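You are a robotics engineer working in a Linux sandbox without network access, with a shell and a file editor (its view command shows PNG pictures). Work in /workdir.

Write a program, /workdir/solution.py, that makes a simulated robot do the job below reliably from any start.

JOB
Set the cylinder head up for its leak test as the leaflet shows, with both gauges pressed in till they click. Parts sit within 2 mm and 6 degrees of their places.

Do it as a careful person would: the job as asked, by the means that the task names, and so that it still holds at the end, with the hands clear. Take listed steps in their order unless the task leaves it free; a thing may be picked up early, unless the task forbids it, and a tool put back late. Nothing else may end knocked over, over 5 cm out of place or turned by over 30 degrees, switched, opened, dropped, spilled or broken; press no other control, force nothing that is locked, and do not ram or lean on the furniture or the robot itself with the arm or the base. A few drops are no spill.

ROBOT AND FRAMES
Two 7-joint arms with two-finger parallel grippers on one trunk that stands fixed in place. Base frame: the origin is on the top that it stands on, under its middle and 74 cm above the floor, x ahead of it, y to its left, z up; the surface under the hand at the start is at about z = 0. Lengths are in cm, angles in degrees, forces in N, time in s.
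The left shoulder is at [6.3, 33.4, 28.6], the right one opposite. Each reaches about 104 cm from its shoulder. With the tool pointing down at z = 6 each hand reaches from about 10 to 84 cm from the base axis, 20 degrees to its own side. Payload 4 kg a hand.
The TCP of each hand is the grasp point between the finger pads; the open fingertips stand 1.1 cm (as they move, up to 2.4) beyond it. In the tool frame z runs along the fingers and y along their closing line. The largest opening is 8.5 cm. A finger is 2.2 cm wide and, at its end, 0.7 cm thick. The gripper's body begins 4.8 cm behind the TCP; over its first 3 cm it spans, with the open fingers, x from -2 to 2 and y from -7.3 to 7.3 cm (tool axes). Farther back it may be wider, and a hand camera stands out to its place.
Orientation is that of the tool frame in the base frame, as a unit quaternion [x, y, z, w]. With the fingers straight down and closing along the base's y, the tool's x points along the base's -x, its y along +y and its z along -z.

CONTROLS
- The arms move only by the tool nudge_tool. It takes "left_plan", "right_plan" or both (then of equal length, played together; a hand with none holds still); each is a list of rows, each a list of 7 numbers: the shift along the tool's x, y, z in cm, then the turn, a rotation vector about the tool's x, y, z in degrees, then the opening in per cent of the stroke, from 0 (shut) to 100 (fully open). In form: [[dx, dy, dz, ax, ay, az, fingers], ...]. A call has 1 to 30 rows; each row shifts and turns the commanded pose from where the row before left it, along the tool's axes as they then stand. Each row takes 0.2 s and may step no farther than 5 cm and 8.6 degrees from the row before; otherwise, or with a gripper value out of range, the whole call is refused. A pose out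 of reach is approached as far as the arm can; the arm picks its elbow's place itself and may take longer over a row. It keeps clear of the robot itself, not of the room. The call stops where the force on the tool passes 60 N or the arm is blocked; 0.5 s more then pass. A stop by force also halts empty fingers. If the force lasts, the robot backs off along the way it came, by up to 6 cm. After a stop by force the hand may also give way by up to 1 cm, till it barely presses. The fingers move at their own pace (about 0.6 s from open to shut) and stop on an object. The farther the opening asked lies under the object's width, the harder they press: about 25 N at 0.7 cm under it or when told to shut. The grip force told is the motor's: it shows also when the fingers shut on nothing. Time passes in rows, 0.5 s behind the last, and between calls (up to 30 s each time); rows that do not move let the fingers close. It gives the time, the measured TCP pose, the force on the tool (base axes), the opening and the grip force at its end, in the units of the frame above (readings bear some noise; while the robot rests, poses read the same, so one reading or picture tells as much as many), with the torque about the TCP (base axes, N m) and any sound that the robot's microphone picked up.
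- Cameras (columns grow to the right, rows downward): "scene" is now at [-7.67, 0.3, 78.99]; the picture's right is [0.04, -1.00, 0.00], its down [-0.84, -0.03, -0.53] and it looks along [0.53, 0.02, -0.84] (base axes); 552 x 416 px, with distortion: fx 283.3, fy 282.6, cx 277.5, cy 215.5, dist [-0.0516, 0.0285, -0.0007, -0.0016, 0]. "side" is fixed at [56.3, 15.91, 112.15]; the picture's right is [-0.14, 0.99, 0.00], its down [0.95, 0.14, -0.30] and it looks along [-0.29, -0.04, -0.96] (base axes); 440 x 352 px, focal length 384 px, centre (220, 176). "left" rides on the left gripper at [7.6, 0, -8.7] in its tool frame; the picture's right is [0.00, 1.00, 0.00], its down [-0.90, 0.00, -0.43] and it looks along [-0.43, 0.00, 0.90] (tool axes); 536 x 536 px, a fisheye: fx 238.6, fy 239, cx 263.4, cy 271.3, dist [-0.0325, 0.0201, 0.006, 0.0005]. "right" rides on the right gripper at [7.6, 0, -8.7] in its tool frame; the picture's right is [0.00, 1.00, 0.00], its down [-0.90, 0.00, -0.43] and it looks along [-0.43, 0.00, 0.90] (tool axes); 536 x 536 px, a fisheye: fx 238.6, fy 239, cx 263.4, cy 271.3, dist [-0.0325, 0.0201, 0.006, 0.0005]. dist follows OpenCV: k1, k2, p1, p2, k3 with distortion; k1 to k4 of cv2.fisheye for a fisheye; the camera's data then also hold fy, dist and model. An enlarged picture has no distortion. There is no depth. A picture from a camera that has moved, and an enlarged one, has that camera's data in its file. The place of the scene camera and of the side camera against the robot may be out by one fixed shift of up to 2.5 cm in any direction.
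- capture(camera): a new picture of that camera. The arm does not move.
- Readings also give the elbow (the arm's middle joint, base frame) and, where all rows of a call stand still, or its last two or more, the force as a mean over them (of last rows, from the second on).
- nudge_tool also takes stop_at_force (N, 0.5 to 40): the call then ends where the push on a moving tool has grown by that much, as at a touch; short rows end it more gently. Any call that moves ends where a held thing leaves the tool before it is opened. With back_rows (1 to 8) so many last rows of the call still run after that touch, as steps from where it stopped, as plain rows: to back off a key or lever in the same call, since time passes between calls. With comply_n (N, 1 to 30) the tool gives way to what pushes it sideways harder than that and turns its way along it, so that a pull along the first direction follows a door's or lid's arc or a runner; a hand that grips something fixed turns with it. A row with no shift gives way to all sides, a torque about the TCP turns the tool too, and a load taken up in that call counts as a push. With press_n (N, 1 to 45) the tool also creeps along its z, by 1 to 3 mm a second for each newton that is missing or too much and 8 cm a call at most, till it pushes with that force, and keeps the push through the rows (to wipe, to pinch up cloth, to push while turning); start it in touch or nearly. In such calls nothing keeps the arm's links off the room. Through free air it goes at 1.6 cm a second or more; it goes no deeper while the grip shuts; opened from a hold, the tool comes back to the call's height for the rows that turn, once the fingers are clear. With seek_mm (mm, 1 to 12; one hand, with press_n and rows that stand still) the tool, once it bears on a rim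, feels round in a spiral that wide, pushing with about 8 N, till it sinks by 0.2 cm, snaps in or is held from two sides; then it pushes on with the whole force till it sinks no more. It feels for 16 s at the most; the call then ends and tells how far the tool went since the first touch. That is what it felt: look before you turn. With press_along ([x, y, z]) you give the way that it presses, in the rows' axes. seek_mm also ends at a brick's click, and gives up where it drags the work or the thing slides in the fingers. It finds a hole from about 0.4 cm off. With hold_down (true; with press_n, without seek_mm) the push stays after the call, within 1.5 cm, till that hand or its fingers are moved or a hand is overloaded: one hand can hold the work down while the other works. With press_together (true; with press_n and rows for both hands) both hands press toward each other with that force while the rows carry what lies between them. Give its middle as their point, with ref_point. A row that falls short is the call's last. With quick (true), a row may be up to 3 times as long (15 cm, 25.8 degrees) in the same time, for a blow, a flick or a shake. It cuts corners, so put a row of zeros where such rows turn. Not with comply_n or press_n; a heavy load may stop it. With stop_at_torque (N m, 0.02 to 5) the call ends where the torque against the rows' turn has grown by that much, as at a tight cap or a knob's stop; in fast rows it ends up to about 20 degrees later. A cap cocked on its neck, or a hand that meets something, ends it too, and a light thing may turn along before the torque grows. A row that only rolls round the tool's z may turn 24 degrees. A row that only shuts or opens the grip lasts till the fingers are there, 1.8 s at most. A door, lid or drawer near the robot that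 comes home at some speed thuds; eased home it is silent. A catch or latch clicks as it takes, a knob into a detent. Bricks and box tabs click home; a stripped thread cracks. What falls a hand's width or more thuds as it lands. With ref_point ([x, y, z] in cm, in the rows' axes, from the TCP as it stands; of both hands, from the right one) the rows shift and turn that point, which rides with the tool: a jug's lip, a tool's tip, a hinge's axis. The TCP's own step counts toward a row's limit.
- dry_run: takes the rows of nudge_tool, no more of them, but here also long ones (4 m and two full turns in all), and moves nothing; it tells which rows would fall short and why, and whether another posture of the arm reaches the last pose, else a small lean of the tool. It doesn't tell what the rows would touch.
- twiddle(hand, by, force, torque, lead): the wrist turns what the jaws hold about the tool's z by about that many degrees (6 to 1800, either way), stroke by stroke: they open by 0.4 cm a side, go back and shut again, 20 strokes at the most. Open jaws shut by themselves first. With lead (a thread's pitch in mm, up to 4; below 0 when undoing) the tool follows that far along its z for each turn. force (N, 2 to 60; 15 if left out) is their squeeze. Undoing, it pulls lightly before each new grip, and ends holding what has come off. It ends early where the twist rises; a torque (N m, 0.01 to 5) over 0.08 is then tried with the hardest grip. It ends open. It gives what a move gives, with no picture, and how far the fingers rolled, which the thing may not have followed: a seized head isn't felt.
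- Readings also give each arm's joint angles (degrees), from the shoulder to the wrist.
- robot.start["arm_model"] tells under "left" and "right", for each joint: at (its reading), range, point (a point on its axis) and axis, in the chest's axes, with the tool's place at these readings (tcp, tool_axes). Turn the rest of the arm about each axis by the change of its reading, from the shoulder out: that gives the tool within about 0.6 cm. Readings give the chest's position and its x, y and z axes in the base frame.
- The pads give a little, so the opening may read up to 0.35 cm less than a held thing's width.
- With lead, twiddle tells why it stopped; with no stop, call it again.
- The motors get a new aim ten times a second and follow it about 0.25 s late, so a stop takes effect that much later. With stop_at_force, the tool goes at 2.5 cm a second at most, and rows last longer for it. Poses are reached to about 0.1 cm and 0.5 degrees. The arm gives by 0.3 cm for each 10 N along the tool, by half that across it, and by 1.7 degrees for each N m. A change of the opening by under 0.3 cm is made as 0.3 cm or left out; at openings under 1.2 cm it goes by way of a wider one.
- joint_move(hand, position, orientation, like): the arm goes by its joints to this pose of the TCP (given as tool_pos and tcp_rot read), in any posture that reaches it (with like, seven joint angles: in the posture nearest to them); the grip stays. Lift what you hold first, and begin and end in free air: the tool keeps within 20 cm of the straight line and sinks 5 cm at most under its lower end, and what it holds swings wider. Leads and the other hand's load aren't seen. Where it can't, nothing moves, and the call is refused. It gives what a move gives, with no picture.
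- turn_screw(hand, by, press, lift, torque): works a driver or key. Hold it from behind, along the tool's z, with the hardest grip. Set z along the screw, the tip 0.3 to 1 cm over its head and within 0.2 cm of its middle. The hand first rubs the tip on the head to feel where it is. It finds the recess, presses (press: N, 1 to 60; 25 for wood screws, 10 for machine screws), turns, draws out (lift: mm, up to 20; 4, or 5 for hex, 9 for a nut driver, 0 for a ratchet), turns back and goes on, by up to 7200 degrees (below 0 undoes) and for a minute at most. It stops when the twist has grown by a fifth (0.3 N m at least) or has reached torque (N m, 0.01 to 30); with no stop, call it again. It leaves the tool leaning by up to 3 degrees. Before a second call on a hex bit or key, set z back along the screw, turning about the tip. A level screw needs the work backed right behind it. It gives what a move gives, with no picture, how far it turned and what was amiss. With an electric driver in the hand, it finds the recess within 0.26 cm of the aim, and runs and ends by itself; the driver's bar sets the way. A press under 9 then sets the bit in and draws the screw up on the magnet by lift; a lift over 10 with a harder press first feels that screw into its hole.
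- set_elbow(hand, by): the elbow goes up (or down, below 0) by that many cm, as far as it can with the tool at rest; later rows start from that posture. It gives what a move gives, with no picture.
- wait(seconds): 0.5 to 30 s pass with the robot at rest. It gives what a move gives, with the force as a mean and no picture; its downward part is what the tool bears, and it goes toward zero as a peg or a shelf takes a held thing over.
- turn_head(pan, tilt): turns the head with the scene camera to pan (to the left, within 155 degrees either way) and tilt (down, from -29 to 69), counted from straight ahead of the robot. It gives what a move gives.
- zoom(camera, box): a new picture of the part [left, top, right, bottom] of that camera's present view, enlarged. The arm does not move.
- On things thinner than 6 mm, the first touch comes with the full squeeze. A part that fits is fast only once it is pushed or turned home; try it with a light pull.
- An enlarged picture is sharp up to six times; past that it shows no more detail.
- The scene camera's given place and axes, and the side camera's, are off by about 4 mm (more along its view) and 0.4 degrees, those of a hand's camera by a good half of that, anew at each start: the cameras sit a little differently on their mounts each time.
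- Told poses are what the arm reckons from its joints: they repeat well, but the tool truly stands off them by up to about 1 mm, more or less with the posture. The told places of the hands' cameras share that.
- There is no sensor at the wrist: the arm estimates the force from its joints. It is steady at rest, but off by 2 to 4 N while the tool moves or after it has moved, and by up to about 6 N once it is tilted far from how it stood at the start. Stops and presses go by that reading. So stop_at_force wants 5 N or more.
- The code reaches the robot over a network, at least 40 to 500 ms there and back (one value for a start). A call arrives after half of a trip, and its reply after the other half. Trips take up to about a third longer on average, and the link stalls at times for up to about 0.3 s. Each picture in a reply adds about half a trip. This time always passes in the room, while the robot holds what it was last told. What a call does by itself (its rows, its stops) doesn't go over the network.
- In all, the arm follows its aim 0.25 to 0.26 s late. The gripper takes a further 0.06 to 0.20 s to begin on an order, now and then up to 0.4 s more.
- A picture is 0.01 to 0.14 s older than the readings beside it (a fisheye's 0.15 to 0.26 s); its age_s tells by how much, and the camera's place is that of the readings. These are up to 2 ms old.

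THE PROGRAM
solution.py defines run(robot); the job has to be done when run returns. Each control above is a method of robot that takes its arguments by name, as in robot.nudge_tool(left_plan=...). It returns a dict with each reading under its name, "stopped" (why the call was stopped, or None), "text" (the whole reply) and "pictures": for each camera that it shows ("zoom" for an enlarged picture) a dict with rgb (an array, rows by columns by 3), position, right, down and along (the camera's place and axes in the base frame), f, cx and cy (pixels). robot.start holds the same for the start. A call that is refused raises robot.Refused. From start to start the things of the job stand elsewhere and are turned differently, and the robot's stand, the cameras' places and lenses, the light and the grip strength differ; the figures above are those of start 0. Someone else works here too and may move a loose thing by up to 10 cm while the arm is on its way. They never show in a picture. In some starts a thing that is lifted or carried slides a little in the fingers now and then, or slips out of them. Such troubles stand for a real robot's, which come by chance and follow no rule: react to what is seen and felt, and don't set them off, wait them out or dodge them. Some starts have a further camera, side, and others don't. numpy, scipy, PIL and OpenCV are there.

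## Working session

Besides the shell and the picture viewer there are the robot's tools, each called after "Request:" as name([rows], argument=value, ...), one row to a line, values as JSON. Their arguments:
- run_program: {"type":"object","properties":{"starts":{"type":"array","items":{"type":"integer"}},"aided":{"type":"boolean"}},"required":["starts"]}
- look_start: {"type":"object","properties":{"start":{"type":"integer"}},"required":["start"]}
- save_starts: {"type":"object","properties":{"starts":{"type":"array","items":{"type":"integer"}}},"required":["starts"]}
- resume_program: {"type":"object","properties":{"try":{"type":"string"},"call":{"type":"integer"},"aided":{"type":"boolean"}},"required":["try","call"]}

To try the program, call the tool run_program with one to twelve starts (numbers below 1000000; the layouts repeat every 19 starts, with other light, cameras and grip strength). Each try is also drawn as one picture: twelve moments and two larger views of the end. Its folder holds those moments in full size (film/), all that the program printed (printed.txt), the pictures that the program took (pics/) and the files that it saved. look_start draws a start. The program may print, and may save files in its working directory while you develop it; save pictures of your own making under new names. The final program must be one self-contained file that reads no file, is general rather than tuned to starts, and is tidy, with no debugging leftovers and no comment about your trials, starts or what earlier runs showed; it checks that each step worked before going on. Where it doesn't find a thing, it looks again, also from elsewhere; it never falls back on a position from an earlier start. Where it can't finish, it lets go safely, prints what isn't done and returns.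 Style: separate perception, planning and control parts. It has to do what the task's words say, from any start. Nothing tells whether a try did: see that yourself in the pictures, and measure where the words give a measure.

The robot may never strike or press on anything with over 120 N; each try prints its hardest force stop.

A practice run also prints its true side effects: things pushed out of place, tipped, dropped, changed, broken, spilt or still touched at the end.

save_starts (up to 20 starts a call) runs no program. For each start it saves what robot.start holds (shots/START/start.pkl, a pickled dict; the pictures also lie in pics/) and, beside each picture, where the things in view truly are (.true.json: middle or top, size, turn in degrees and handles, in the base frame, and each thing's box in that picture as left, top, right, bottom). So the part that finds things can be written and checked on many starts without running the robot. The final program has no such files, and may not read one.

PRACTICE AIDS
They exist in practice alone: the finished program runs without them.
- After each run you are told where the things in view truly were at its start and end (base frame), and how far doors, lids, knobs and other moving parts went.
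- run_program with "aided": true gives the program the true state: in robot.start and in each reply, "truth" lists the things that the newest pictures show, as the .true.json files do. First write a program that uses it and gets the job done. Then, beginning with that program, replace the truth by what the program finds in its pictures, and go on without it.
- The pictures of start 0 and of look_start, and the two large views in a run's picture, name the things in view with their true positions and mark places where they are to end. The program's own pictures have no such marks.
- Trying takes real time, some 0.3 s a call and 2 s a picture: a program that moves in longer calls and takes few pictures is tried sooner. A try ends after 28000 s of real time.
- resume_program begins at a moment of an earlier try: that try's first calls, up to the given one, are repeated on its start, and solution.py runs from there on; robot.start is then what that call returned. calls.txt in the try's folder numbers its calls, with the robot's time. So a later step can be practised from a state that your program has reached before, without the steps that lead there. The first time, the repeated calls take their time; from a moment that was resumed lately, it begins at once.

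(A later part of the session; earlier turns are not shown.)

View /workdir/tmp/a.png

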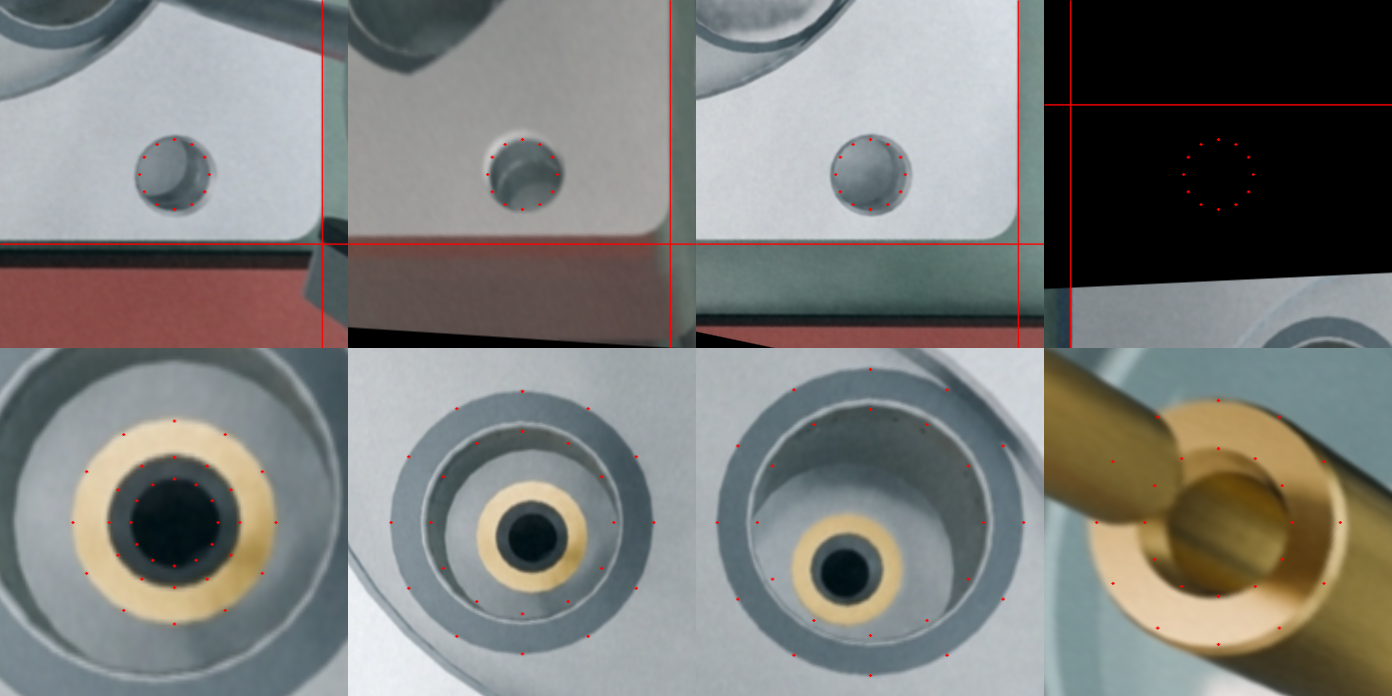

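```bash
cd /workdir; ls; wc -l src/*; cat src/00_head.py src/10_geometry.py src/20_models.py
```

```text
__pycache__
build.sh
data.py
dev.py
devhook.py
kin0.py
lib.py
mkdev.sh
mont.py
pics
runs
rv.py
shots
showlog.py
solution.py
src
start0
sub.py
summ.py
tmp
tr.sh
    18 src/00_head.py
   200 src/10_geometry.py
   193 src/20_models.py
   272 src/30_vision.py
   244 src/40_finding.py
   208 src/50_arms.py
   227 src/60_grips.py
   107 src/70_robot.py
   220 src/80_scout.py
   356 src/85_job.py
  2045 total
"""Sets the cylinder head up for its leak test.

The leaflet's order is kept: four intake valves, four exhaust valves, two
dowels, the test plate, two gauges.  Each part is found in the hand cameras'
pictures by fitting its outline, gripped, measured again in the hand against
its place, put in with a guarded move and checked in a last picture.

Lengths are in cm, angles in degrees, forces in N.  A pose is a 4 x 4 matrix.
The file has four parts: geometry and models, perception, planning, control.
"""
import functools
from dataclasses import dataclass, field, replace

import cv2
import numpy as np
from scipy import ndimage
from scipy.spatial.transform import Rotation


# =============================================================================
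# Geometry
# =============================================================================

X, Y, Z = np.eye(3)


def dot(a, b):
    return np.einsum("...i,...i->...", a, b)


def norm(v):
    return np.sqrt(dot(v, v))


def largest(v):
    return functools.reduce(np.maximum, np.moveaxis(v, -1, 0))


def unit(v):
    v = np.asarray(v, float)
    return v / (norm(v)[..., None] + 1e-12)


def angle(a, b):
    return np.degrees(np.arccos(np.clip(dot(unit(a), unit(b)), -1, 1)))


def turn(axis, degrees):
    """Rotation matrices about a unit axis, for one angle or many."""
    return Rotation.from_rotvec(np.radians(degrees)[..., None] * np.asarray(axis, float)).as_matrix()


def rotvec(rotation):
    return Rotation.from_matrix(rotation).as_rotvec(degrees=True)


def pose(place=np.zeros(3), rotation=np.eye(3)):
    """One pose, or a stack of them."""
    place, rotation = np.asarray(place, float), np.asarray(rotation, float)
    matrix = np.zeros(np.broadcast_shapes(place.shape[:-1], rotation.shape[:-2]) + (4, 4))
    matrix[..., :3, :3], matrix[..., :3, 3], matrix[..., 3, 3] = rotation, place, 1
    return matrix


def small_pose(six):
    """The pose for a shift and a rotation vector."""
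    return pose(six[..., :3], Rotation.from_rotvec(six[..., 3:], degrees=True).as_matrix())


def inverse(matrix):
    back = np.swapaxes(matrix[..., :3, :3], -1, -2)
    return pose(-(back @ matrix[..., :3, 3:])[..., 0], back)


def carry(matrix, points):
    """Points moved by a pose; a stack of poses gives a stack of point sets."""
    shift = matrix[:3, 3] if matrix.ndim == 2 else matrix[..., None, :3, 3]
    return np.asarray(points, float) @ np.swapaxes(matrix[..., :3, :3], -1, -2).copy() + shift


def shifted(matrix, shift):
    return pose(matrix[..., :3, 3] + shift, matrix[..., :3, :3])


def frame(z, towards_x=(0.8, 0.6, 0.01)):
    """A rotation whose z is given and whose x lies as near to towards_x as it can."""
    z = unit(z)
    y = unit(np.cross(z, towards_x))
    return np.stack([np.cross(y, z), y, z], -1)


def least_turn(start, end):
    """The smallest rotation that takes one direction to another."""
    return turn(unit(np.cross(start, end)), angle(start, end))


def between(a, b, share):
    turned = Rotation.from_rotvec(share * rotvec(a[:3, :3].T @ b[:3, :3]), degrees=True)
    return pose(a[:3, 3] + share * (b[:3, 3] - a[:3, 3]), a[:3, :3] @ turned.as_matrix())


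def gap(a, b):
    """How far two poses are apart, as a length and an angle."""
    return norm(a[:3, 3] - b[:3, 3]), norm(rotvec(a[:3, :3].T @ b[:3, :3]))


def spread(low, high, step):
    return np.linspace(low, high, max(2, int(np.ceil(abs(high - low) / step)) + 1))


def grid(*axes):
    return np.stack(np.meshgrid(*axes, indexing="ij"), -1).reshape(-1, len(axes))


def slab(start, way, low, high):
    """Where a line enters and leaves the space between two bounds."""
    way = np.where(np.abs(way) < 1e-9, 1e-9, way)
    a, b = (low - start) / way, (high - start) / way
    return np.minimum(a, b), np.maximum(a, b)


@dataclass
class Box:
    """A box between two corners that are given in the frame of a pose."""
    low: tuple
    high: tuple
    where: np.ndarray = field(default_factory=pose)

    def at(self, where):
        return type(self)(self.low, self.high, where @ self.where)

    def grown(self, by):
        return type(self)(np.subtract(self.low, by), np.add(self.high, by), self.where)

    def bounds(self):
        """The middle and half sides of an upright box around it."""
        half = np.abs(self.where[:3, :3]) @ np.subtract(self.high, self.low) / 2
        return carry(self.where, np.add(self.low, self.high) / 2), half

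    def edges(self):
        """The ends of its twelve edges, in its own frame."""
        corners = grid(*zip(self.low, self.high))
        return [(corners[i], corners[i + step]) for step in (1, 2, 4) for i in range(8) if not i & step]

    def excess(self, local):
        return np.maximum(self.low - local, local - self.high)

    def passage(self, start, way):
        enter, leave = slab(start, way, self.low, self.high)
        return largest(enter), -largest(-leave)

    def distance(self, points):
        over = self.excess(carry(inverse(self.where), points))
        return norm(np.maximum(over, 0)) + np.minimum(largest(over), 0)

    def hides(self, points, eye):
        """Whether the line of sight from the eye to each point passes through it."""
        back = inverse(self.where)
        start = carry(back, eye)
        enter, leave = self.passage(start, carry(back, points) - start)
        return (enter < leave) & (enter < 1) & (leave > 0)

    def skin(self, step):
        """Points on its surface."""
        points = grid(*[spread(a, b, step) for a, b in zip(self.low, self.high)])
        outer = (np.isclose(points, self.low) | np.isclose(points, self.high)).any(1)
        return carry(self.where, points[outer])


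class Cylinder(Box):
    """The cylinder along z that fills a box centred on that axis."""

    def excess(self, local):
        z = local[..., 2]
        return np.stack([norm(local[..., :2]) - self.high[0], np.maximum(self.low[2] - z, z - self.high[2])], -1)

    def passage(self, start, way):
        place, run = start[..., :2], way[..., :2]
        square = dot(run, run) + 1e-12
        middle = -dot(place, run) / square
        half = np.sqrt(np.maximum(middle ** 2 - (dot(place, place) - self.high[0] ** 2) / square, 0))
        enter, leave = slab(start[..., 2], way[..., 2], self.low[2], self.high[2])
        return np.maximum(enter, middle - half), np.minimum(leave, middle + half)

    def skin(self, step):
        radius = self.high[0]
        a, z = grid(spread(0, 2 * np.pi, min(step / radius, 1.6))[1:], spread(self.low[2], self.high[2], step)).T
        return carry(self.where, np.stack([radius * np.cos(a), radius * np.sin(a), z], -1))


def cylinder(radius, low, high, where=pose()):
    return Cylinder((-radius, -radius, low), (radius, radius, high), where)


def block(half_x, half_y, low, high, where=pose()):
    return Box((-half_x, -half_y, low), (half_x, half_y, high), where)


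def clearance(points, solids, enough=5.0):
    """Each point's distance from the nearest solid, counted up to `enough`."""
    flat = points.reshape(-1, 3)
    nearest, columns = np.full(len(flat), float(enough)), flat.T.copy()
    for solid in solids:
        middle, half = solid.bounds()
        near = np.flatnonzero(np.abs(columns[2] - middle[2]) < half[2] + enough)
        for i in (1, 0):
            near = near[np.abs(columns[i, near] - middle[i]) < half[i] + enough]
        if len(near):
            nearest[near] = np.minimum(nearest[near], solid.distance(flat[near]))
    return nearest.reshape(points.shape[:-1])


def hidden(points, eye, solids):
    result = np.zeros(points.shape[:-1], bool)
    for solid in solids:
        result |= solid.hides(points, eye)
    return result


# =============================================================================
# Models: the shapes of the job's things and of the robot's hand
# =============================================================================
# A shape has solids, for collisions and for what it hides, and an outline:
# points on its edges, each with a tangent, a polarity (1: brighter to the left
# of the tangent as seen from above, -1: darker, 0: either) and a group.  A shape
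# counts as seen only where each of its groups is.

def ring(x, y, z, radius, polarity, count, group=0):
    a = np.linspace(0, 2 * np.pi, count, endpoint=False)
    c, s, one = np.cos(a), np.sin(a), np.ones(count)
    return np.stack([x + radius * c, y + radius * s, z * one, -s, c, 0 * one, polarity * one, group * one], 1)


def line(a, b, polarity, count, group=0):
    points = np.linspace(a, b, count + 2)[1:-1]
    return np.hstack([points, np.tile([*unit(np.subtract(b, a)), polarity, group], (count, 1))])


def polygon(corners, polarity, step, groups):
    sides = zip(corners, np.roll(corners, -1, 0), groups)
    return np.vstack([line(a, b, polarity, int(norm(np.subtract(b, a)) / step), group) for a, b, group in sides])


def rectangle(half_x, half_y, z, polarity, step, groups=(0, 0, 0, 0)):
    return polygon([(half_x * i, half_y * j, z) for i, j in ((1, -1), (1, 1), (-1, 1), (-1, -1))],
                   polarity, step, groups)


class Rigid:
    """A shape whose edges are the same from wherever it is seen."""

    def __init__(self, name, solids, edges, covers=(), middle=0.0):
        self.name, self.solids, self.covers, self.middle = name, solids, covers, middle * Z
        self.edges = np.vstack(edges)
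        self.groups = np.unique(self.edges[:, 7])

    def outline(self, eyes, every=1):
        """Points, tangents, polarity, group and visibility as seen from each eye (N x 1 x 3)."""
        edges = self.edges[::every]
        points = np.broadcast_to(edges[:, :3], (len(eyes), len(edges), 3))
        return points, edges[:, 3:6], edges[:, 6], edges[:, 7], ~hidden(points, eyes, self.covers)


class Turned:
    """A shape turned about its z, which rises from the end that goes in first.

    rims: (radius, z, slopes of the two faces that meet there, polarity, count, group);
    a slope is the angle of the face's normal above the level.
    flanks: (radius, z, radius, z, count, group), cones whose sides show against the background.
    """

    def __init__(self, name, sections, rims, flanks):
        self.name, self.sections = name, sections
        self.solids = [cylinder(*section) for section in sections]
        self.radius, _, self.length = sections[-1]
        self.covers = [self.solids[-1].grown(-0.14)]
        self.middle = self.length / 2 * Z
        self.rims = np.array([(r, z, low, high, polarity, group, a) for r, z, low, high, polarity, count, group in rims
                              for a in np.linspace(0, 2 * np.pi, count, endpoint=False)])
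        self.flanks = np.array([(r, z, (r0 - r1) / (z1 - z0), group, side) for r0, z0, r1, z1, count, group in flanks
                                for side in (1, -1) for r, z in np.linspace((r0, z0), (r1, z1), count)])
        self.groups = np.union1d(self.rims[:, 5], self.flanks[:, 3])

    def outline(self, eyes, every=1):
        away, height, bearing = norm(eyes[..., :2]), eyes[..., 2], np.arctan2(eyes[..., 1], eyes[..., 0])

        r, z, low, high, polarity, rim_group, a = self.rims[::every].T
        c, s, one = np.cos(a + bearing), np.sin(a + bearing), np.ones_like(away)
        rim_points, rim_tangents = np.stack([r * c, r * s, z * one], -1), np.stack([-s, c, 0 * c], -1)
        facing = [np.cos(slope) * (away * np.cos(a) - r) + np.sin(slope) * (height - z) > 0
                  for slope in np.radians([low, high])]

        r, z, taper, flank_group, side = self.flanks[::every].T
        cosine = (r - taper * (height - z)) / (away + 1e-9)
        a = bearing + side * np.arccos(np.clip(cosine, -1, 1))
        c, s = np.cos(a), np.sin(a)
        flank_points = np.stack([r * c, r * s, z * one], -1)
        flank_tangents = np.stack([-taper * c, -taper * s, np.ones_like(c)], -1)

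        points = np.concatenate([rim_points, flank_points], 1)
        visible = np.concatenate([facing[0] | facing[1], np.abs(cosine) < 0.9], 1)
        return (points, np.concatenate([rim_tangents, flank_tangents], 1), np.r_[polarity, 0 * r],
                np.r_[rim_group, flank_group], visible & ~hidden(points, eyes, self.covers))


def valve(name, radius):
    return Turned(name, [(0.28, 0, 8.8), (0.7, 7.8, 8.8), (radius, 8.4, 8.8)],
                  rims=[(radius, 8.79, 0, 90, 0, 40, 1), (radius, 8.5, -90, 0, 0, 24, 1),
                        (0.25, 0.02, -90, -5, 0, 12, 2)],
                  flanks=[(0.265, 0.5, 0.265, 3.4, 12, 2), (0.265, 3.7, 0.265, 6.8, 12, 0)])


INTAKE, EXHAUST = valve("intake valve", 1.6), valve("exhaust valve", 1.35)

DOWEL = Turned("dowel", [(0.58, 0, 2.6)],
               rims=[(0.45, 2.6, 45, 90, 0, 20, 0), (0.58, 2.47, 0, 45, 0, 20, 0),
                     (0.45, 0.0, -90, -45, 0, 20, 0), (0.58, 0.13, -45, 0, 0, 20, 0)],
               flanks=[(0.58, 0.3, 0.58, 2.3, 12, 1)])

GAUGE = Turned("gauge", [(0.48, 0, 1.4), (0.85, 1.4, 2.4), (2.1, 2.4, 4.6)],
               rims=[(1.85, 4.61, 85, 90, 1, 40, 0), (2.08, 4.4, 0, 45, 0, 32, 0),
                     (2.08, 2.6, -45, 0, 0, 32, 1), (0.47, 0.1, -45, 0, 0, 8, 1)],
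               flanks=[(2.08, 2.8, 2.08, 4.2, 8, 1), (0.47, 0.2, 0.47, 1.2, 5, 1)])

# The head's frame lies on the table under its middle, x towards the intake side.
DECK, SEAT, GUIDE = 10.6, 10.24, 8.17
SEATS = {shape: [(x, y) for y in (-7.55, -3.45, 3.45, 7.55)] for shape, x in ((INTAKE, 2.05), (EXHAUST, -2.05))}
DOWEL_HOLES = [(4.0, -11.4), (-4.0, 11.4)]
HEAD = Rigid("cylinder head", [block(6.55, 12.6, 0, DECK), block(7.5, 14, 0, 1.6)],
             [rectangle(6.55, 12.6, DECK, 1, 0.8)]
             + [ring(x, y, SEAT, shape.radius + 0.16, -1, 24, 1) for shape in SEATS for x, y in SEATS[shape]]
             + [ring(0, y, DECK, 4.67, -1, 30, 1) for y in (-5.5, 5.5)], middle=DECK)

# What shows of a valve guide in an empty seat, in the frame of the valve that belongs there.
EMPTY_SEAT = Rigid("empty seat", [], [ring(0, 0, GUIDE - 1.6, radius, 0, 24) for radius in (0.7, 0.45)], middle=GUIDE - 1.6)

# The plate's frame lies in its underside, y along its length.
BOSSES, BOSS_TOP = [(0, -6.2), (0, 6.2)], 2.6
HANDLE = block(2.5, 1.0, 1.0, 4.5)
PLATE = Rigid("test plate",
              [block(5.6, 12.6, 0, 1.0)] + [cylinder(1.05, 1, BOSS_TOP, pose((x, y, 0))) for x, y in BOSSES] + [HANDLE],
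              [rectangle(5.6, 12.6, 1.0, 0, 1.0), rectangle(2.47, 0.97, 4.4, 0, 0.5, [1] * 4)]
              + [ring(x, y, BOSS_TOP, r, polarity, 30, 2) for x, y in BOSSES for r, polarity in ((1.05, 1), (0.635, -1))]
              + [ring(0, y, 0.08, r, polarity, 30, 3) for y in (-5.5, 5.5) for r, polarity in ((5.12, -1), (4.76, 1))]
              + [ring(x, y, 1.0, 0.645, 0, 12) for x, y in DOWEL_HOLES],
              covers=[HANDLE.grown(-0.15)], middle=1.0)

VALVE_BOARD = Rigid("valve board", [block(6, 10.5, 0, 3.4)], [rectangle(6, 10.5, 3.4, 0, 0.6, range(4))], middle=3.4)
GAUGE_BOARD = Rigid("gauge board", [block(10.5, 13.5, 0, 1.4)], [rectangle(10.5, 13.5, 1.4, 0, 0.8, range(4))],
                    middle=1.4)
HOLES = {VALVE_BOARD: [(x, y, 0.4) for x in (-3, 3) for y in (-7.8, -2.6, 2.6, 7.8)],
         GAUGE_BOARD: [(-7 * side, y * side, 0.4) for side in (1, -1) for y in (10, 5.5, -1, -8.5)]}

# The leaflet leans back like an easel and faces -x.
LEAFLET = Rigid("leaflet", [block(9.7, 21, 0, 0.5), Box((0, -21, 0), (9, 21, 30.5), pose((-9.6, 0, 0), turn(Y, 29.2)))],
                [polygon([(-9.5, 21, 0.1), (-9.5, -21, 0.1), (5.3, -21, 26.5), (5.3, 21, 26.5)], 0, 1.0, (0, 1, 0, 2))])


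def lying_pose(shape):
    """The pose of a turned shape that lies along x, with its middle over the origin."""
    rise = (shape.radius - 0.265) / 8.5 if shape in SEATS else 0.0
    height = 0.265 + rise * shape.length / 2 if shape in SEATS else shape.radius
    return pose(height * Z, frame((np.sqrt(1 - rise ** 2), 0, rise), Z)) @ pose(-shape.middle)


@dataclass(eq=False)
class Thing:
    shape: object
    pose: np.ndarray
    score: float = 0.0

    @property
    def middle(self):
        return carry(self.pose, self.shape.middle)

    @property
    def axis(self):
        return self.pose[:3, 2]

    def solids(self):
        return [solid.at(self.pose) for solid in self.shape.solids]


def solids_of(things):
    return [solid for thing in things for solid in thing.solids()]


# The hand, in the tool's frame.
STROKE, PAD_LENGTH, PAD_HALF = 8.5, 3.75, 1.1


def fingertip(opening):
    """How far the fingertips stand beyond the TCP; they swing on links as they open."""
    return np.sqrt(5.71 ** 2 - (opening / 2 - 0.49) ** 2) - 3.28


def finger_solids(opening):
    inner, tip = opening / 2, fingertip(opening)
    knuckle = np.array([0, inner + 2.7, tip - 4.4])
    link = np.array([0, 5.8 + 0.13 * opening, tip - 8.8 - 0.15 * opening]) - knuckle
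    finger = [Box((-PAD_HALF, inner, tip - PAD_LENGTH), (PAD_HALF, inner + 0.7, tip)),
              Box((-0.75, inner + 0.7, tip - PAD_LENGTH), (0.75, inner + 1.25, tip - 0.6)),
              Box((-1.5, inner, tip - 5.5), (1.5, inner + 2.9, tip - PAD_LENGTH + 0.15)),
              block(1.4, 0.8, -0.6, norm(link) + 0.6, pose(knuckle, frame(link, X)))]
    return finger + [solid.at(pose(rotation=turn(Z, 180))) for solid in finger]


HAND_BODY = [block(2.0, 3.2, -7, -4.4), block(2.0, 4.4, -10.3, -6.5), cylinder(3.9, -17, -10.2),
             Box((-6, -1.6, -12.5), (-3.2, 1.6, -8.5)), Box((6, -1.6, -12.1), (10.1, 1.6, -8.4)),
             Box((3.5, -4.8, -17.4), (8.3, 4.8, -14.3))]
```

```bash
cd /workdir; cat src/30_vision.py src/40_finding.py
```

```text
# =============================================================================
# Perception: pictures, and fitting outlines to them
# =============================================================================

def camera_pose(picture):
    u, _, v = np.linalg.svd(np.stack([picture["right"], picture["down"], picture["along"]], 1))
    return pose(picture["position"], u @ v)


def zoom_boxes(lens, camera, points, tiles):
    """Boxes in a fisheye picture whose enlargements together just show these points."""
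    local = carry(inverse(camera), points)
    flat = np.clip(local[:, :2] / np.maximum(local[:, 2:], 0.5), (-1.0, -1.3), (1.0, 0.9))
    middle, half = (flat.min(0) + flat.max(0)) / 2, max(np.ptp(flat, axis=0).max() / 2 / tiles, 0.19)
    for tile in grid(np.arange(tiles), np.arange(tiles)):
        window = middle + half * (1.85 * (tile - (tiles - 1) / 2) + grid([-1, 0, 1], [-1, 0, 1]).reshape(3, 3, 2))
        radius = norm(window)[..., None] + 1e-9
        pixels = window / radius * np.arctan(radius) * lens["f"] + (lens["cx"], lens["cy"])
        box = [pixels[0, :, 0].max(), pixels[:, 0, 1].max(), pixels[2, :, 0].min(), pixels[:, 2, 1].min()]
        yield [int(value) for value in np.clip(np.round(box), 0, lens["rgb"].shape[0])]


def stitch(pictures):
    """One picture out of overlapping enlargements that were taken from the same place."""
    if len(pictures) == 1:
        return pictures[0]
    f = np.mean([p["f"] for p in pictures])
    lows = np.array([-np.array([p["cx"], p["cy"]]) / p["f"] for p in pictures])
    highs = lows + [np.array(p["rgb"].shape[1::-1]) / p["f"] for p in pictures]
    centre = -f * np.sort(lows, 0)[int(len(pictures) ** 0.5) - 1]
    size = (f * np.sort(highs, 0)[-int(len(pictures) ** 0.5)] + centre).astype(int)
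    total = 0
    for p, low in zip(pictures, lows):
        weight = np.outer(*[np.bartlett(n) + 1e-3 for n in p["rgb"].shape[:2]])[..., None]
        warp = np.c_[f / p["f"] * np.eye(2), f * low + centre + (f / p["f"] - 1) / 2]
        total = total + cv2.warpAffine(np.dstack([p["rgb"] * weight, weight]), warp, tuple(size.tolist()),
                                       borderMode=cv2.BORDER_REPLICATE)
    return dict(pictures[0], rgb=np.round(total[..., :3] / total[..., 3:]).astype(np.uint8),
                f=f, cx=centre[0], cy=centre[1])


def sample(image, pixels):
    """The image's values at pixels (N x M x 2), zero outside it."""
    pixels = np.clip(pixels, -9, 9999).astype(np.float32)
    return np.concatenate([cv2.remap(image, pixels[i:i + 30000], None, cv2.INTER_LINEAR)
                           for i in range(0, len(pixels), 30000)])


class View:
    """An enlarged picture, with the pose of its camera and the solids of the robot that stand in it."""

    def __init__(self, picture, camera, robot=(), attention=1.0):
        self.picture, self.camera, self.attention = picture, camera, attention
        self.eye, self.f = camera[:3, 3], picture["f"]
        self.centre = np.array([picture["cx"], picture["cy"]]) - 0.5
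        self.rgb = cv2.GaussianBlur(picture["rgb"].astype(np.float32), (0, 0), 0.7)
        self.robot = [solid for solid in robot if self.may_show(solid)]
        self._tensor, self._grain = None, {}

    def may_show(self, solid):
        middle, half = solid.bounds()
        local, size = carry(inverse(self.camera), middle), np.array(self.rgb.shape[1::-1])
        spans = np.degrees(np.arctan(norm(size) / 2 / self.f) + np.arcsin(min(norm(half) / norm(local), 1)))
        return angle(local, np.r_[size / 2 - self.centre, self.f]) < 1.2 * spans or norm(local) < norm(half)

    def moved(self, move):
        """The same picture as taken from a slightly different pose of the hand."""
        return View(self.picture, move @ self.camera, [solid.at(move) for solid in self.robot])

    def reddened(self):
        """The same view with red as white and all else dark."""
        red, green = self.rgb[..., :1], self.rgb[..., 1:2]
        grey = 128 + 120 * np.tanh(10 * (red - green) / (red + green + 20))
        return View(dict(self.picture, rgb=np.repeat(grey, 3, 2)), self.camera, self.robot)

    def without(self, things):
        """The same view, with the grain blind to the edges that these things explain."""
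        attention = np.ones(self.rgb.shape[:2], np.uint8)
        for thing in things:
            for solid in thing.solids():
                if thing.shape is LEAFLET or isinstance(solid, Cylinder):
                    patches = [solid.grown(0.1).skin(1.0)]
                else:
                    patches = [carry(solid.where, np.linspace(a, b, 9)) for a, b in solid.edges()]
                for patch in patches:
                    patch = patch[carry(inverse(self.camera), patch)[:, 2] > 3]
                    if len(patch):
                        hull = cv2.convexHull(self.project(patch).round().astype(np.int32))
                        cv2.fillConvexPoly(attention, hull, 0)
                        cv2.polylines(attention, [hull], True, 0, 25 if thing.shape is LEAFLET else 7)
        return View(self.picture, self.camera, self.robot, attention[..., None])

    def pixels(self, local):
        """Where points given in the camera's frame are in the picture."""
        return local[..., :2] / np.maximum(local[..., 2:], 0.1) * self.f + self.centre

    def project(self, points):
        return self.pixels(carry(inverse(self.camera), points))

    def inside(self, pixels, border=3):
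        half = np.array(self.rgb.shape[1::-1]) / 2
        return largest(np.abs(pixels - half) - half) < -border

    def scale(self, point):
        """Pixels to the cm at a point."""
        return self.f / max(carry(inverse(self.camera), point)[2], 1.0)

    def colour(self, points):
        return sample(self.rgb, self.project(points).reshape(1, -1, 2))[0]

    def grain(self, blur):
        """A map of how clearly the edges within `blur` pixels run one way, as a vector at twice their angle."""
        level = int(np.clip(np.round(2 * np.log2(blur)), 0, 9))
        if self._tensor is None:
            image = np.log(self.rgb + 25)
            gx, gy = (cv2.Sobel(image, cv2.CV_32F, i, 1 - i, scale=1 / 8) for i in (1, 0))
            xx, yy, xy = dot(gx, gx) / 3, dot(gy, gy) / 3, dot(gx, gy) / 3
            floor = max(6 * np.median((xx + yy)[::4, ::4]), 0.012 ** 2)
            self._tensor = np.dstack([xx - yy, 2 * xy, xx + yy]) / (xx + yy + 8 * floor)[..., None] * self.attention
        if level not in self._grain:
            sigma = 2 ** (level / 2)
            shrink = max(1, int(sigma / 1.9))
            smooth = cv2.resize(self._tensor, None, fx=1 / shrink, fy=1 / shrink, interpolation=cv2.INTER_AREA)
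            smooth = cv2.resize(cv2.GaussianBlur(smooth, (0, 0), sigma / shrink), None, fx=shrink, fy=shrink)
            self._grain[level] = smooth / (smooth[..., 2:] + 0.03 + 0.15 / sigma)
        return self._grain[level]

    def edges(self, pixels, normals, polarity, reach):
        """The offset along each normal to the likeliest edge within reach, and that edge's weight."""
        offsets = np.arange(-np.ceil(reach) - 2, np.ceil(reach) + 2.5)
        line_ = pixels[:, None] + offsets[:, None] * normals[:, None]
        along = normals[:, None, ::-1] * (1, -1)
        left, centre, right = (sample(self.rgb, line_ + k * along) for k in (-2, 0, 2))
        profile = (left + centre + right) / 3
        step = profile[:, 2:] - profile[:, :-2]
        strength = (norm(step) - 0.6 * norm(right - left)[:, 1:-1]) / (profile[:, 1:-1].sum(-1) + 75) * 3 ** 0.5
        strength = np.where(step.sum(-1) * polarity[:, None] < 0, 0, strength)
        before, here, after = strength[:, :-2], strength[:, 1:-1], strength[:, 2:]
        offsets = offsets[2:-2] + 0.5 * (before - after) / np.minimum(before - 2 * here + after, -1e-6)
        weight = np.where((here >= before) & (here > after) & (here > 0.025), here / (np.abs(here) + 0.05), 0)
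        best = np.argmax(weight * np.exp(-1.5 * (offsets / reach) ** 2), 1)[:, None]
        return np.take_along_axis(offsets, best, 1)[:, 0], np.take_along_axis(weight, best, 1)[:, 0]


def trace(view, shape, poses, screens=(), every=1, camera=None):
    """A shape's outline in a view for each of a stack of poses."""
    camera = view.camera if camera is None else camera
    points, tangents, polarity, group, visible = shape.outline(carry(inverse(poses), camera[None, :3, 3]), every)
    to_camera = inverse(camera) @ poses
    pixels = view.pixels(carry(to_camera, points))
    along = view.pixels(carry(to_camera, points + 0.01 * tangents)) - pixels
    visible = visible & view.inside(pixels)
    if len(screens):
        visible &= ~hidden(carry(poses, points), camera[:3, 3], screens)
    return points, pixels, unit(along[..., ::-1] * (1, -1)), polarity, group, visible


def rough_scores(views, shape, poses, blur, screens=(), every=3):
    """How well the outline at each pose runs along the pictures' edges, to within `blur` cm."""
    scores, middle = [], carry(poses, shape.middle[None]).mean((0, 1))
    for chunk in np.array_split(poses, 1 + len(poses) // 1500):
        total = seen = 0
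        for view in views:
            _, pixels, normals, _, group, visible = trace(view, shape, chunk, screens, every)
            grain, (nx, ny) = sample(view.grain(blur * view.scale(middle)), pixels), np.moveaxis(normals, -1, 0)
            members = (group[:, None] == shape.groups).astype(float)
            total = total + (visible * (grain[..., 0] * (nx * nx - ny * ny) + grain[..., 1] * 2 * nx * ny)) @ members
            seen = seen + visible @ members
        spare = 0.1 * len(views) * members.sum(0) + 1e-6
        overall = total.sum(1) / (seen + spare).sum(1)
        scores.append((overall + ((total + spare * overall[:, None]) / (seen + spare)).min(1)) / 2)
    return np.concatenate(scores)


def distinct(shape, poses, scores, apart, count):
    """The best poses, none of which lies within `apart` cm of a better one."""
    order = np.argsort(-scores)
    marks = carry(poses[order], np.array([shape.middle, 0 * Z] if isinstance(shape, Turned) else 5 * np.eye(3)))
    free, chosen = np.ones(len(order), bool), []
    while free.any() and len(chosen) < count:
        best = np.argmax(free)
        chosen.append(order[best])
        free &= norm(marks - marks[best]).max(1) > apart
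    return poses[chosen], scores[chosen]


def about_middle(shape, six):
    """A small move of a shape, in its own axes and about its middle."""
    return pose(shape.middle) @ small_pose(six) @ pose(-shape.middle)


def climb(views, shape, seeds, blur, freedom, screens=(), keep=60):
    """The best poses near the best seeds, found by trying ever smaller random moves."""
    random = np.random.default_rng(0)
    poses = seeds[np.argsort(-rough_scores(views, shape, seeds, blur, (), 5))[:100 * keep]]
    poses, _ = distinct(shape, poses, rough_scores(views, shape, poses, blur, screens), 3 * blur, keep)
    for share in (1.0, 0.7, 0.45, 0.3):
        moves = random.normal(size=(40 * len(poses), 6)) * freedom * share
        moves[::40] = 0
        tried = np.repeat(poses, 40, 0) @ about_middle(shape, moves)
        scores = rough_scores(views, shape, tried, blur * share, screens).reshape(-1, 40)
        poses = tried.reshape(-1, 40, 4, 4)[np.arange(len(scores)), scores.argmax(1)]
        poses, scores = distinct(shape, poses, scores.max(1), 3 * blur, max(3, int(keep * share)))
    return poses


def match(view, shape, where, screens, reach, camera=None):
    """The visible outline points that have an edge within `reach` cm, with where it is."""
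    points, pixels, normals, polarity, group, visible = trace(
        view, shape, where[None], view.robot + list(screens), camera=camera)
    visible, scale = visible[0], view.scale(carry(where, shape.middle))
    points, pixels, normals, group = points[0, visible], pixels[0, visible], normals[0, visible], group[visible]
    offsets = weights = np.zeros(0)
    if visible.any():
        offsets, weights = view.edges(pixels, normals, polarity[visible], max(2.0, reach * scale))
    return points, pixels + offsets[:, None] * normals, normals, weights, offsets / scale, group, scale


def align(arrange, sightings, doubt, reaches):
    """Finds the small corrections that lay outlines on the pictures' edges.

    sightings: (view, shape, screens); arrange(x): (camera pose, shape pose) for each of them;
    doubt: how far each correction may be expected to go.
    """
    x = np.zeros(len(doubt))
    for reach in reaches:
        matches = [match(view, shape, where, screens, reach, camera)
                   for (view, shape, screens), (camera, where) in zip(sightings, arrange(x))]
        weights = np.concatenate([m[3] for m in matches])

        def misfit(x):
            return np.concatenate([
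                np.sum((view.pixels(carry(inverse(camera) @ where, m[0])) - m[1]) * m[2], -1) / m[6]
                for (view, _, _), (camera, where), m in zip(sightings, arrange(x), matches)])

        error, start = misfit(x), x.copy()
        slope = np.stack([(misfit(x + 1e-3 * step) - error) * 1e3 for step in np.eye(len(x))], 1)
        for width in (1.0, 0.6, 0.4, 0.3, 0.3):
            now = error + slope @ (x - start)
            trust = weights / (1 + (now / (width * reach)) ** 2) / (2 * max(reach, 0.1)) ** 2
            x = x - np.linalg.solve(slope.T * trust @ slope + np.diag(1 / doubt ** 2),
                                    slope.T @ (trust * now) + x / doubt ** 2)
    return x


def support(views, shape, where, screens=(), within=0.1):
    """The share of the visible outline that lies on edges, judged mostly by its worst group."""
    found = [match(view, shape, where, screens, within) for view in views]
    hits = np.concatenate([(m[3] > 0) & (np.abs(m[4]) < max(within, 1 / m[6])) for m in found])
    group = np.concatenate([m[5] for m in found])
    spare = 4 + 6 * len(views)
    overall = hits.sum() / (len(hits) + spare)
    shares = [(hits[group == g].sum() + spare * overall) / (np.sum(group == g) + spare) for g in shape.groups]
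    return (overall + np.min(shares)) / 2


def fit(views, shape, guess, doubt, screens=(), reaches=(0.4, 0.25, 0.15, 0.1), about=None):
    """The thing of that shape that fits the pictures best near a guessed pose.

    The doubt is a shift and a turn in the frame `about`, or else at the shape's middle in its own axes.
    """
    about = guess @ pose(shape.middle) if about is None else about
    rest = inverse(about) @ guess

    def arrange(x):
        where = about @ small_pose(x) @ rest
        return [(view.camera, where) for view in views]

    x = align(arrange, [(view, shape, screens) for view in views], np.asarray(doubt, float), reaches)
    where = arrange(x)[0][1]
    return Thing(shape, where, support(views, shape, where, screens, max(reaches[-1], 0.06)))

# =============================================================================
# Perception: finding the things of the job
# =============================================================================

SURE = 0.62                                 # the support that a thing needs to count as found


def flat_poses(low, high, step, yaws):
    x, y, yaw = grid(spread(low[0], high[0], step), spread(low[1], high[1], step), yaws).T
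    return pose(np.stack([x, y, 0 * x], 1), turn(Z, yaw))


def screens_of(things):
    """The solids that hide what is behind them; the plate's sheet is clear."""
    chosen = {PLATE: slice(1, None), HEAD: slice(None)}
    return [solid.grown(-0.12) for thing in things for solid in thing.solids()[chosen.get(thing.shape, slice(-1, None))]]


def find_fixture(views, shape, low, high, things):
    """The best fit of a large thing that stands flat on the bench between two corners."""
    screens = screens_of(things)
    if shape in HOLES:
        views = views + [view.reddened() for view in views]
    seeds = flat_poses(low, high, 1.5, np.arange(-30, 31, 6) if shape is LEAFLET else np.arange(-90, 90, 7.5))
    poses = climb(views, shape, seeds, 0.8, (1, 1, 0, 0, 0, 4), screens, keep=20)[:4]
    found = [fit(views, shape, guess, (1, 1, 0.02, 0.05, 0.05, 3), screens, (0.8, 0.5, 0.35)) for guess in poses]
    return max(found, key=lambda thing: thing.score)


def calibrate(views, head, screens=()):
    """The correction of a hand camera's mount, and the head, from views of the head in different poses.

    The head is tried both ways round: its intake seats are the wider ones.
    """
    doubt, results = np.array([0.2, 0.2, 0.2, 0.3, 0.3, 0.3, 0.5, 0.5, 0.03, 0.05, 0.05, 1.0]), []
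    for guess in head.pose @ pose(rotation=turn(Z, [0, 180])):
        def arrange(x):
            return [(view.camera @ small_pose(x[:6]), guess @ about_middle(HEAD, x[6:])) for view in views]

        x = align(arrange, [(view, HEAD, screens) for view in views], doubt, (0.6, 0.4, 0.3, 0.2, 0.1, 0.06))
        score = np.mean([support([view], HEAD, view.camera @ inverse(camera) @ where, within=0.08)
                         for view, (camera, where) in zip(views, arrange(x))])
        results.append((small_pose(x[:6]), Thing(HEAD, arrange(x)[0][1], score)))
    return max(results, key=lambda result: result[1].score)


def resting_places(middle, reach, step, solids):
    """Points around a place on the bench and on the solids' tops."""
    places = grid(spread(-reach, reach, step), spread(-reach, reach, step), [0])
    places = places[norm(places) < reach] + middle * (1, 1, 0)
    found = [places]
    for solid in solids:
        back = inverse(solid.where)
        enter, leave = solid.passage(carry(back, places + 50 * Z), back[:3, :3] @ -Z)
        found.append((places + (50 - enter)[:, None] * Z)[enter < leave])
    places = np.vstack(found)
    places = places[places[:, 2] < middle[2] + 4]
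    return places[clearance(places + 0.3 * Z, solids, 1) > 0.1]


def rods(views, middle, reach, solids):
    """Points in free space where the edges in all views agree on a straight line, and its direction there."""
    points = grid(spread(-reach, reach, 0.4), spread(-reach, reach, 0.4), np.arange(0.5, 7, 0.4)) + middle

    def grain(view, points):
        return sample(view.grain(0.3 * view.scale(middle)), view.project(points)[:, None])[:, 0, :2]

    strength = sum(norm(grain(view, points)) for view in views)
    points = points[np.argsort(-strength)[:len(points) // 6]]
    points = points[clearance(points, solids, 1) > 0.15]
    planes = strength = 0
    for view in views:
        vector, flat = grain(view, points), (view.project(points) - view.centre) / view.f
        across = np.arctan2(vector[:, 1], vector[:, 0]) / 2
        across = np.stack([np.cos(across), np.sin(across)], 1)
        normal = unit(np.c_[across, -np.sum(across * flat, 1)]) @ view.camera[:3, :3].T
        planes = planes + norm(vector)[:, None, None] ** 2 * normal[:, :, None] * normal[:, None]
        strength = strength + norm(vector) ** 2
    misfit, directions = np.linalg.eigh(planes)
    order = np.argsort(25 * misfit[:, 0] - strength)
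    _, first = np.unique(np.floor(points[order] / 1.2), axis=0, return_index=True)
    chosen = order[np.sort(first)[:1000]]
    return points[chosen], directions[chosen, :, 0]


def busy(views, points, blur, share):
    """The share of the points around which the views show the most edges."""
    strength = sum(sample(view.grain(blur * view.scale(points.mean(0))), view.project(points)[:, None])[:, 0, 2]
                   for view in views)
    return points[np.argsort(-strength)[:int(share * len(points)) + 1]]


def guesses(views, shape, middle, reach, things):
    """Likely poses of a part that is in no hole: standing, upside down, lying or leaning."""
    solids, screens = solids_of(thing for thing in things if isinstance(thing.shape, Rigid)), screens_of(things)
    views = [view.without(things) for view in views]
    if shape is PLATE:
        places = resting_places(middle, reach, 1.3, solids)
        seeds = pose(places[:, None], turn(Z, np.arange(0, 180, 7.5))).reshape(-1, 4, 4)
        return climb(views, shape, seeds, 0.7, (0.8, 0.8, 0.6, 4, 4, 4), keep=20)
    places, half, free = resting_places(middle, reach, 0.35, solids), shape.length / 2, (0.3, 0.3, 0.4, 5, 5, 0)
    middles = busy(views, places + shape.length * Z, shape.radius, 0.25) - half * Z
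    families = [(pose(middles - half * Z), free, 20), (pose(middles + half * Z, turn(X, 180)), free, 10)]
    rise, height, girth = (0.13, 0.85, 0.3) if shape in SEATS else (0.0, shape.radius, shape.radius)
    middles = busy(views, places + height * Z, girth, 0.08)
    ways = unit(turn(Z, np.arange(0, 180 if shape is DOWEL else 360, 12 if shape in SEATS else 22.5)) @ X + rise * Z)
    families.append((np.concatenate([pose(middles - half * way, frame(way, Z)) for way in ways]), (0, .3, .4, 5, 0, 0), 25))
    if shape in SEATS:
        points, ways = rods(views, middle, reach, solids)
        steep = (np.abs(ways[:, 2]) > 0.25) | (points[:, 2] > 1.6)
        families.append((np.concatenate([pose(points - along * side * ways, frame(side * ways))[steep]
                                         for side in (1, -1) for along in np.arange(1, 7, 0.7)]), free, 30))
    return np.concatenate([climb(views, shape, seeds, 0.3, freedom, screens, keep) for seeds, freedom, keep in families])


def overlap(a, b):
    """How deep one thing's core lies in the other."""
    def depth(a, b):
        core = np.linspace((0, 0, 0.3), 2 * a.shape.middle - 0.3 * Z, 12)
        return 0.3 - clearance(carry(a.pose, core), b.solids(), 1).min()
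    return max(depth(a, b), depth(b, a))


def holes_of(things):
    return [hole for thing in things if thing.shape in HOLES for hole in carry(thing.pose, HOLES[thing.shape])]


def hole_of(part, things):
    """The bottom of the hole in a board that a part stands in, if it does."""
    foot = part.middle - part.shape.middle[2] * part.axis * (np.sign(part.axis[2]) if part.shape is DOWEL else 1)
    return next((hole for hole in holes_of(things) if norm(hole - foot) < 0.8), None)


def possible(part, things):
    """Whether a part could be at rest there: not inside anything, and not far from what might bear it."""
    skin = carry(part.pose, skin_of(part.shape, 0.6))
    fixed = [thing for thing in things if isinstance(thing.shape, Rigid) and thing.shape is not LEAFLET]
    lowest = skin[:, 2].min()
    ports = [cylinder(1.5, 5, DECK, thing.pose @ pose((x, y, 0)))
             for thing in fixed if thing.shape is HEAD for seats in SEATS.values() for x, y in seats]
    in_hole = hole_of(part, things) is not None or clearance(part.pose[:3, 3], ports) < 0
    nearest = clearance(skin, solids_of(fixed), 2).min()
    leaflet = clearance(skin, solids_of(thing for thing in things if thing.shape is LEAFLET), 2)
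    return (lowest > -0.5 and np.median(leaflet) > 1.0 and (in_hole or nearest > -0.5 and min(lowest, nearest) < 0.7)
            and all(overlap(part, thing) < 0.4 for thing in things if isinstance(thing.shape, Turned)))


def settled(part, things):
    """The part let down exactly into its hole or onto the bench, where it all but lies or stands there."""
    shape, axis, hole = part.shape, part.axis, hole_of(part, things)
    if shape is PLATE:
        return part
    if hole is not None:
        axis = Z if shape is DOWEL else axis
        middle = part.middle * (1, 1, 0) + hole[2] * Z + shape.middle
        return Thing(shape, pose(middle, frame(axis)) @ pose(-shape.middle), part.score)
    lying = Thing(shape, pose(rotation=frame(Z, axis + 1e-6 * X)) @ lying_pose(shape))
    for way, height, within in ((lying.axis, lying.middle[2], 4),
                                (np.sign(axis[2]) * Z, shape.length / 2, 2 + 12 / shape.length ** 1.5)):
        if angle(axis, way) < within and abs(part.middle[2] - height) < 0.3:
            middle = part.middle * (1, 1, 0) + height * Z
            return Thing(shape, pose(middle, least_turn(axis, way) @ part.pose[:3, :3]) @ pose(-shape.middle), part.score)
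    return part


def refit(views, shapes, guess, things, tries=8):
    """The likeliest part of these alike shapes near a guessed pose; None where it could not be there."""
    screens, random = screens_of(things), np.random.default_rng(0)
    doubt, best = np.array([0.4, 0.4, 0.4, 5, 5, 3]), None
    for attempt in range(tries):
        start = guess if attempt < len(shapes) else best.pose @ about_middle(best.shape, 0.7 * doubt * random.normal(size=6))
        part = fit(views, shapes[attempt % len(shapes)], start, doubt, screens)
        if not possible(part, things):
            part.score -= 0.25
        if best is None or part.score > best.score:
            best = part
        if attempt >= len(shapes) - 1 and not 0.25 < best.score < 0.8:
            break
    return best


def sift(views, shapes, poses, things):
    """The sure parts near guessed poses; the best ones are taken first, and rule out what they overlap."""
    found = []
    for part in sorted([refit(views, shapes, guess, things, len(shapes)) for guess in poses], key=lambda p: -p.score):
        if part.score > 0.3 and all(overlap(part, thing) < 0.4 for thing in found):
            part = refit(views, shapes, part.pose, things + found, 12)
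            if part.score > SURE:
                found.append(settled(part, things))
    return found


def find_parts(views, wanted, middle, reach, things):
    """Parts of alike shapes around a place, beside the things that are known; `wanted` tells how many of each.

    Parts on top of the head are looked for only around a place that is up there.
    """
    shapes = list(wanted)
    holes = [pose(hole) for hole in holes_of(things) if shapes[0] is not PLATE and norm((hole - middle)[:2]) < reach]
    found = sift(views, shapes, holes, things)
    for shape in shapes + shapes[:1]:
        if any(sum(part.shape is each for part in found) < wanted[each] for each in shapes):
            parts = sift(views, shapes, guesses(views, shape, middle, reach, things + found), things + found)
            found += [part for part in parts if part.middle[2] < middle[2] + 9.5]
    return found


def spot(view, part, things):
    """A known part as one close view shows it; its height and lean are trusted more than its place."""
    return fit([view], part.shape, part.pose, (0.3, 0.3, 0.04, 0.7, 0.7, 3), screens_of(things), about=pose(part.middle))


def register(view, thing, screens):
    """The view with its camera set right by a thing whose place is known, and how well that shows in it."""
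    seen = fit([view], thing.shape, thing.pose, (0.15, 0.15, 0.06, 0.1, 0.1, 0.3), screens, (0.3, 0.2, 0.1, 0.06))
    return view.moved(thing.pose @ inverse(seen.pose)), seen.score


def in_hand(views, shape, guess, pads):
    """A held part near where it was last seen; failing that, after it has slid and turned between the pads."""
    doubt, random = np.array([0.3, 0.1, 0.3, 2, 5, 2]), np.random.default_rng(0)
    best = fit(views, shape, guess, doubt * (0.3 if len(views) == 1 else 0.7), (), (0.3, 0.2, 0.1, 0.06), about=pads)
    for scatter in (1, 2.5, 6):
        if best.score > 0.75:
            break
        moves = small_pose(random.normal(size=(int(600 * scatter), 6)) * scatter * doubt * (1, 0.2, 1, 0.5, 1.5, 0.5))
        seeds = pads @ moves @ inverse(pads) @ guess
        scores = sum(rough_scores([view], shape, seeds, 0.12, view.robot, 1) for view in views)
        slid = max((fit(views, shape, seed, doubt, (), (0.3, 0.2, 0.1, 0.06), about=pads)
                    for seed in distinct(shape, seeds, scores, 0.3, 8)[0]), key=lambda part: part.score)
        if slid.score > best.score + 0.08:
            best = slid
    return best


def in_place(views, shape, home, highest, screens):
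    """The part that stands at its home or straight over it; the first view looks down on it."""
    found = [fit(views, shape, shifted(home, height * Z), (0.08, 0.08, 0.3, 1, 1, 0.5), screens, (0.25, 0.15, 0.1, 0.06))
             for height in spread(0, highest, 0.4)]
    best = max(found, key=lambda part: part.score - 0.15 * (part.pose[2, 3] > home[2, 3] + 0.2))
    if shape in SEATS and fit(views[:1], EMPTY_SEAT, home, (0.1, 0.1, 0.02, 0.1, 0.1, 0.1), (), (0.15, 0.08)).score > 0.55:
        best.score = 0.0
    return best
```

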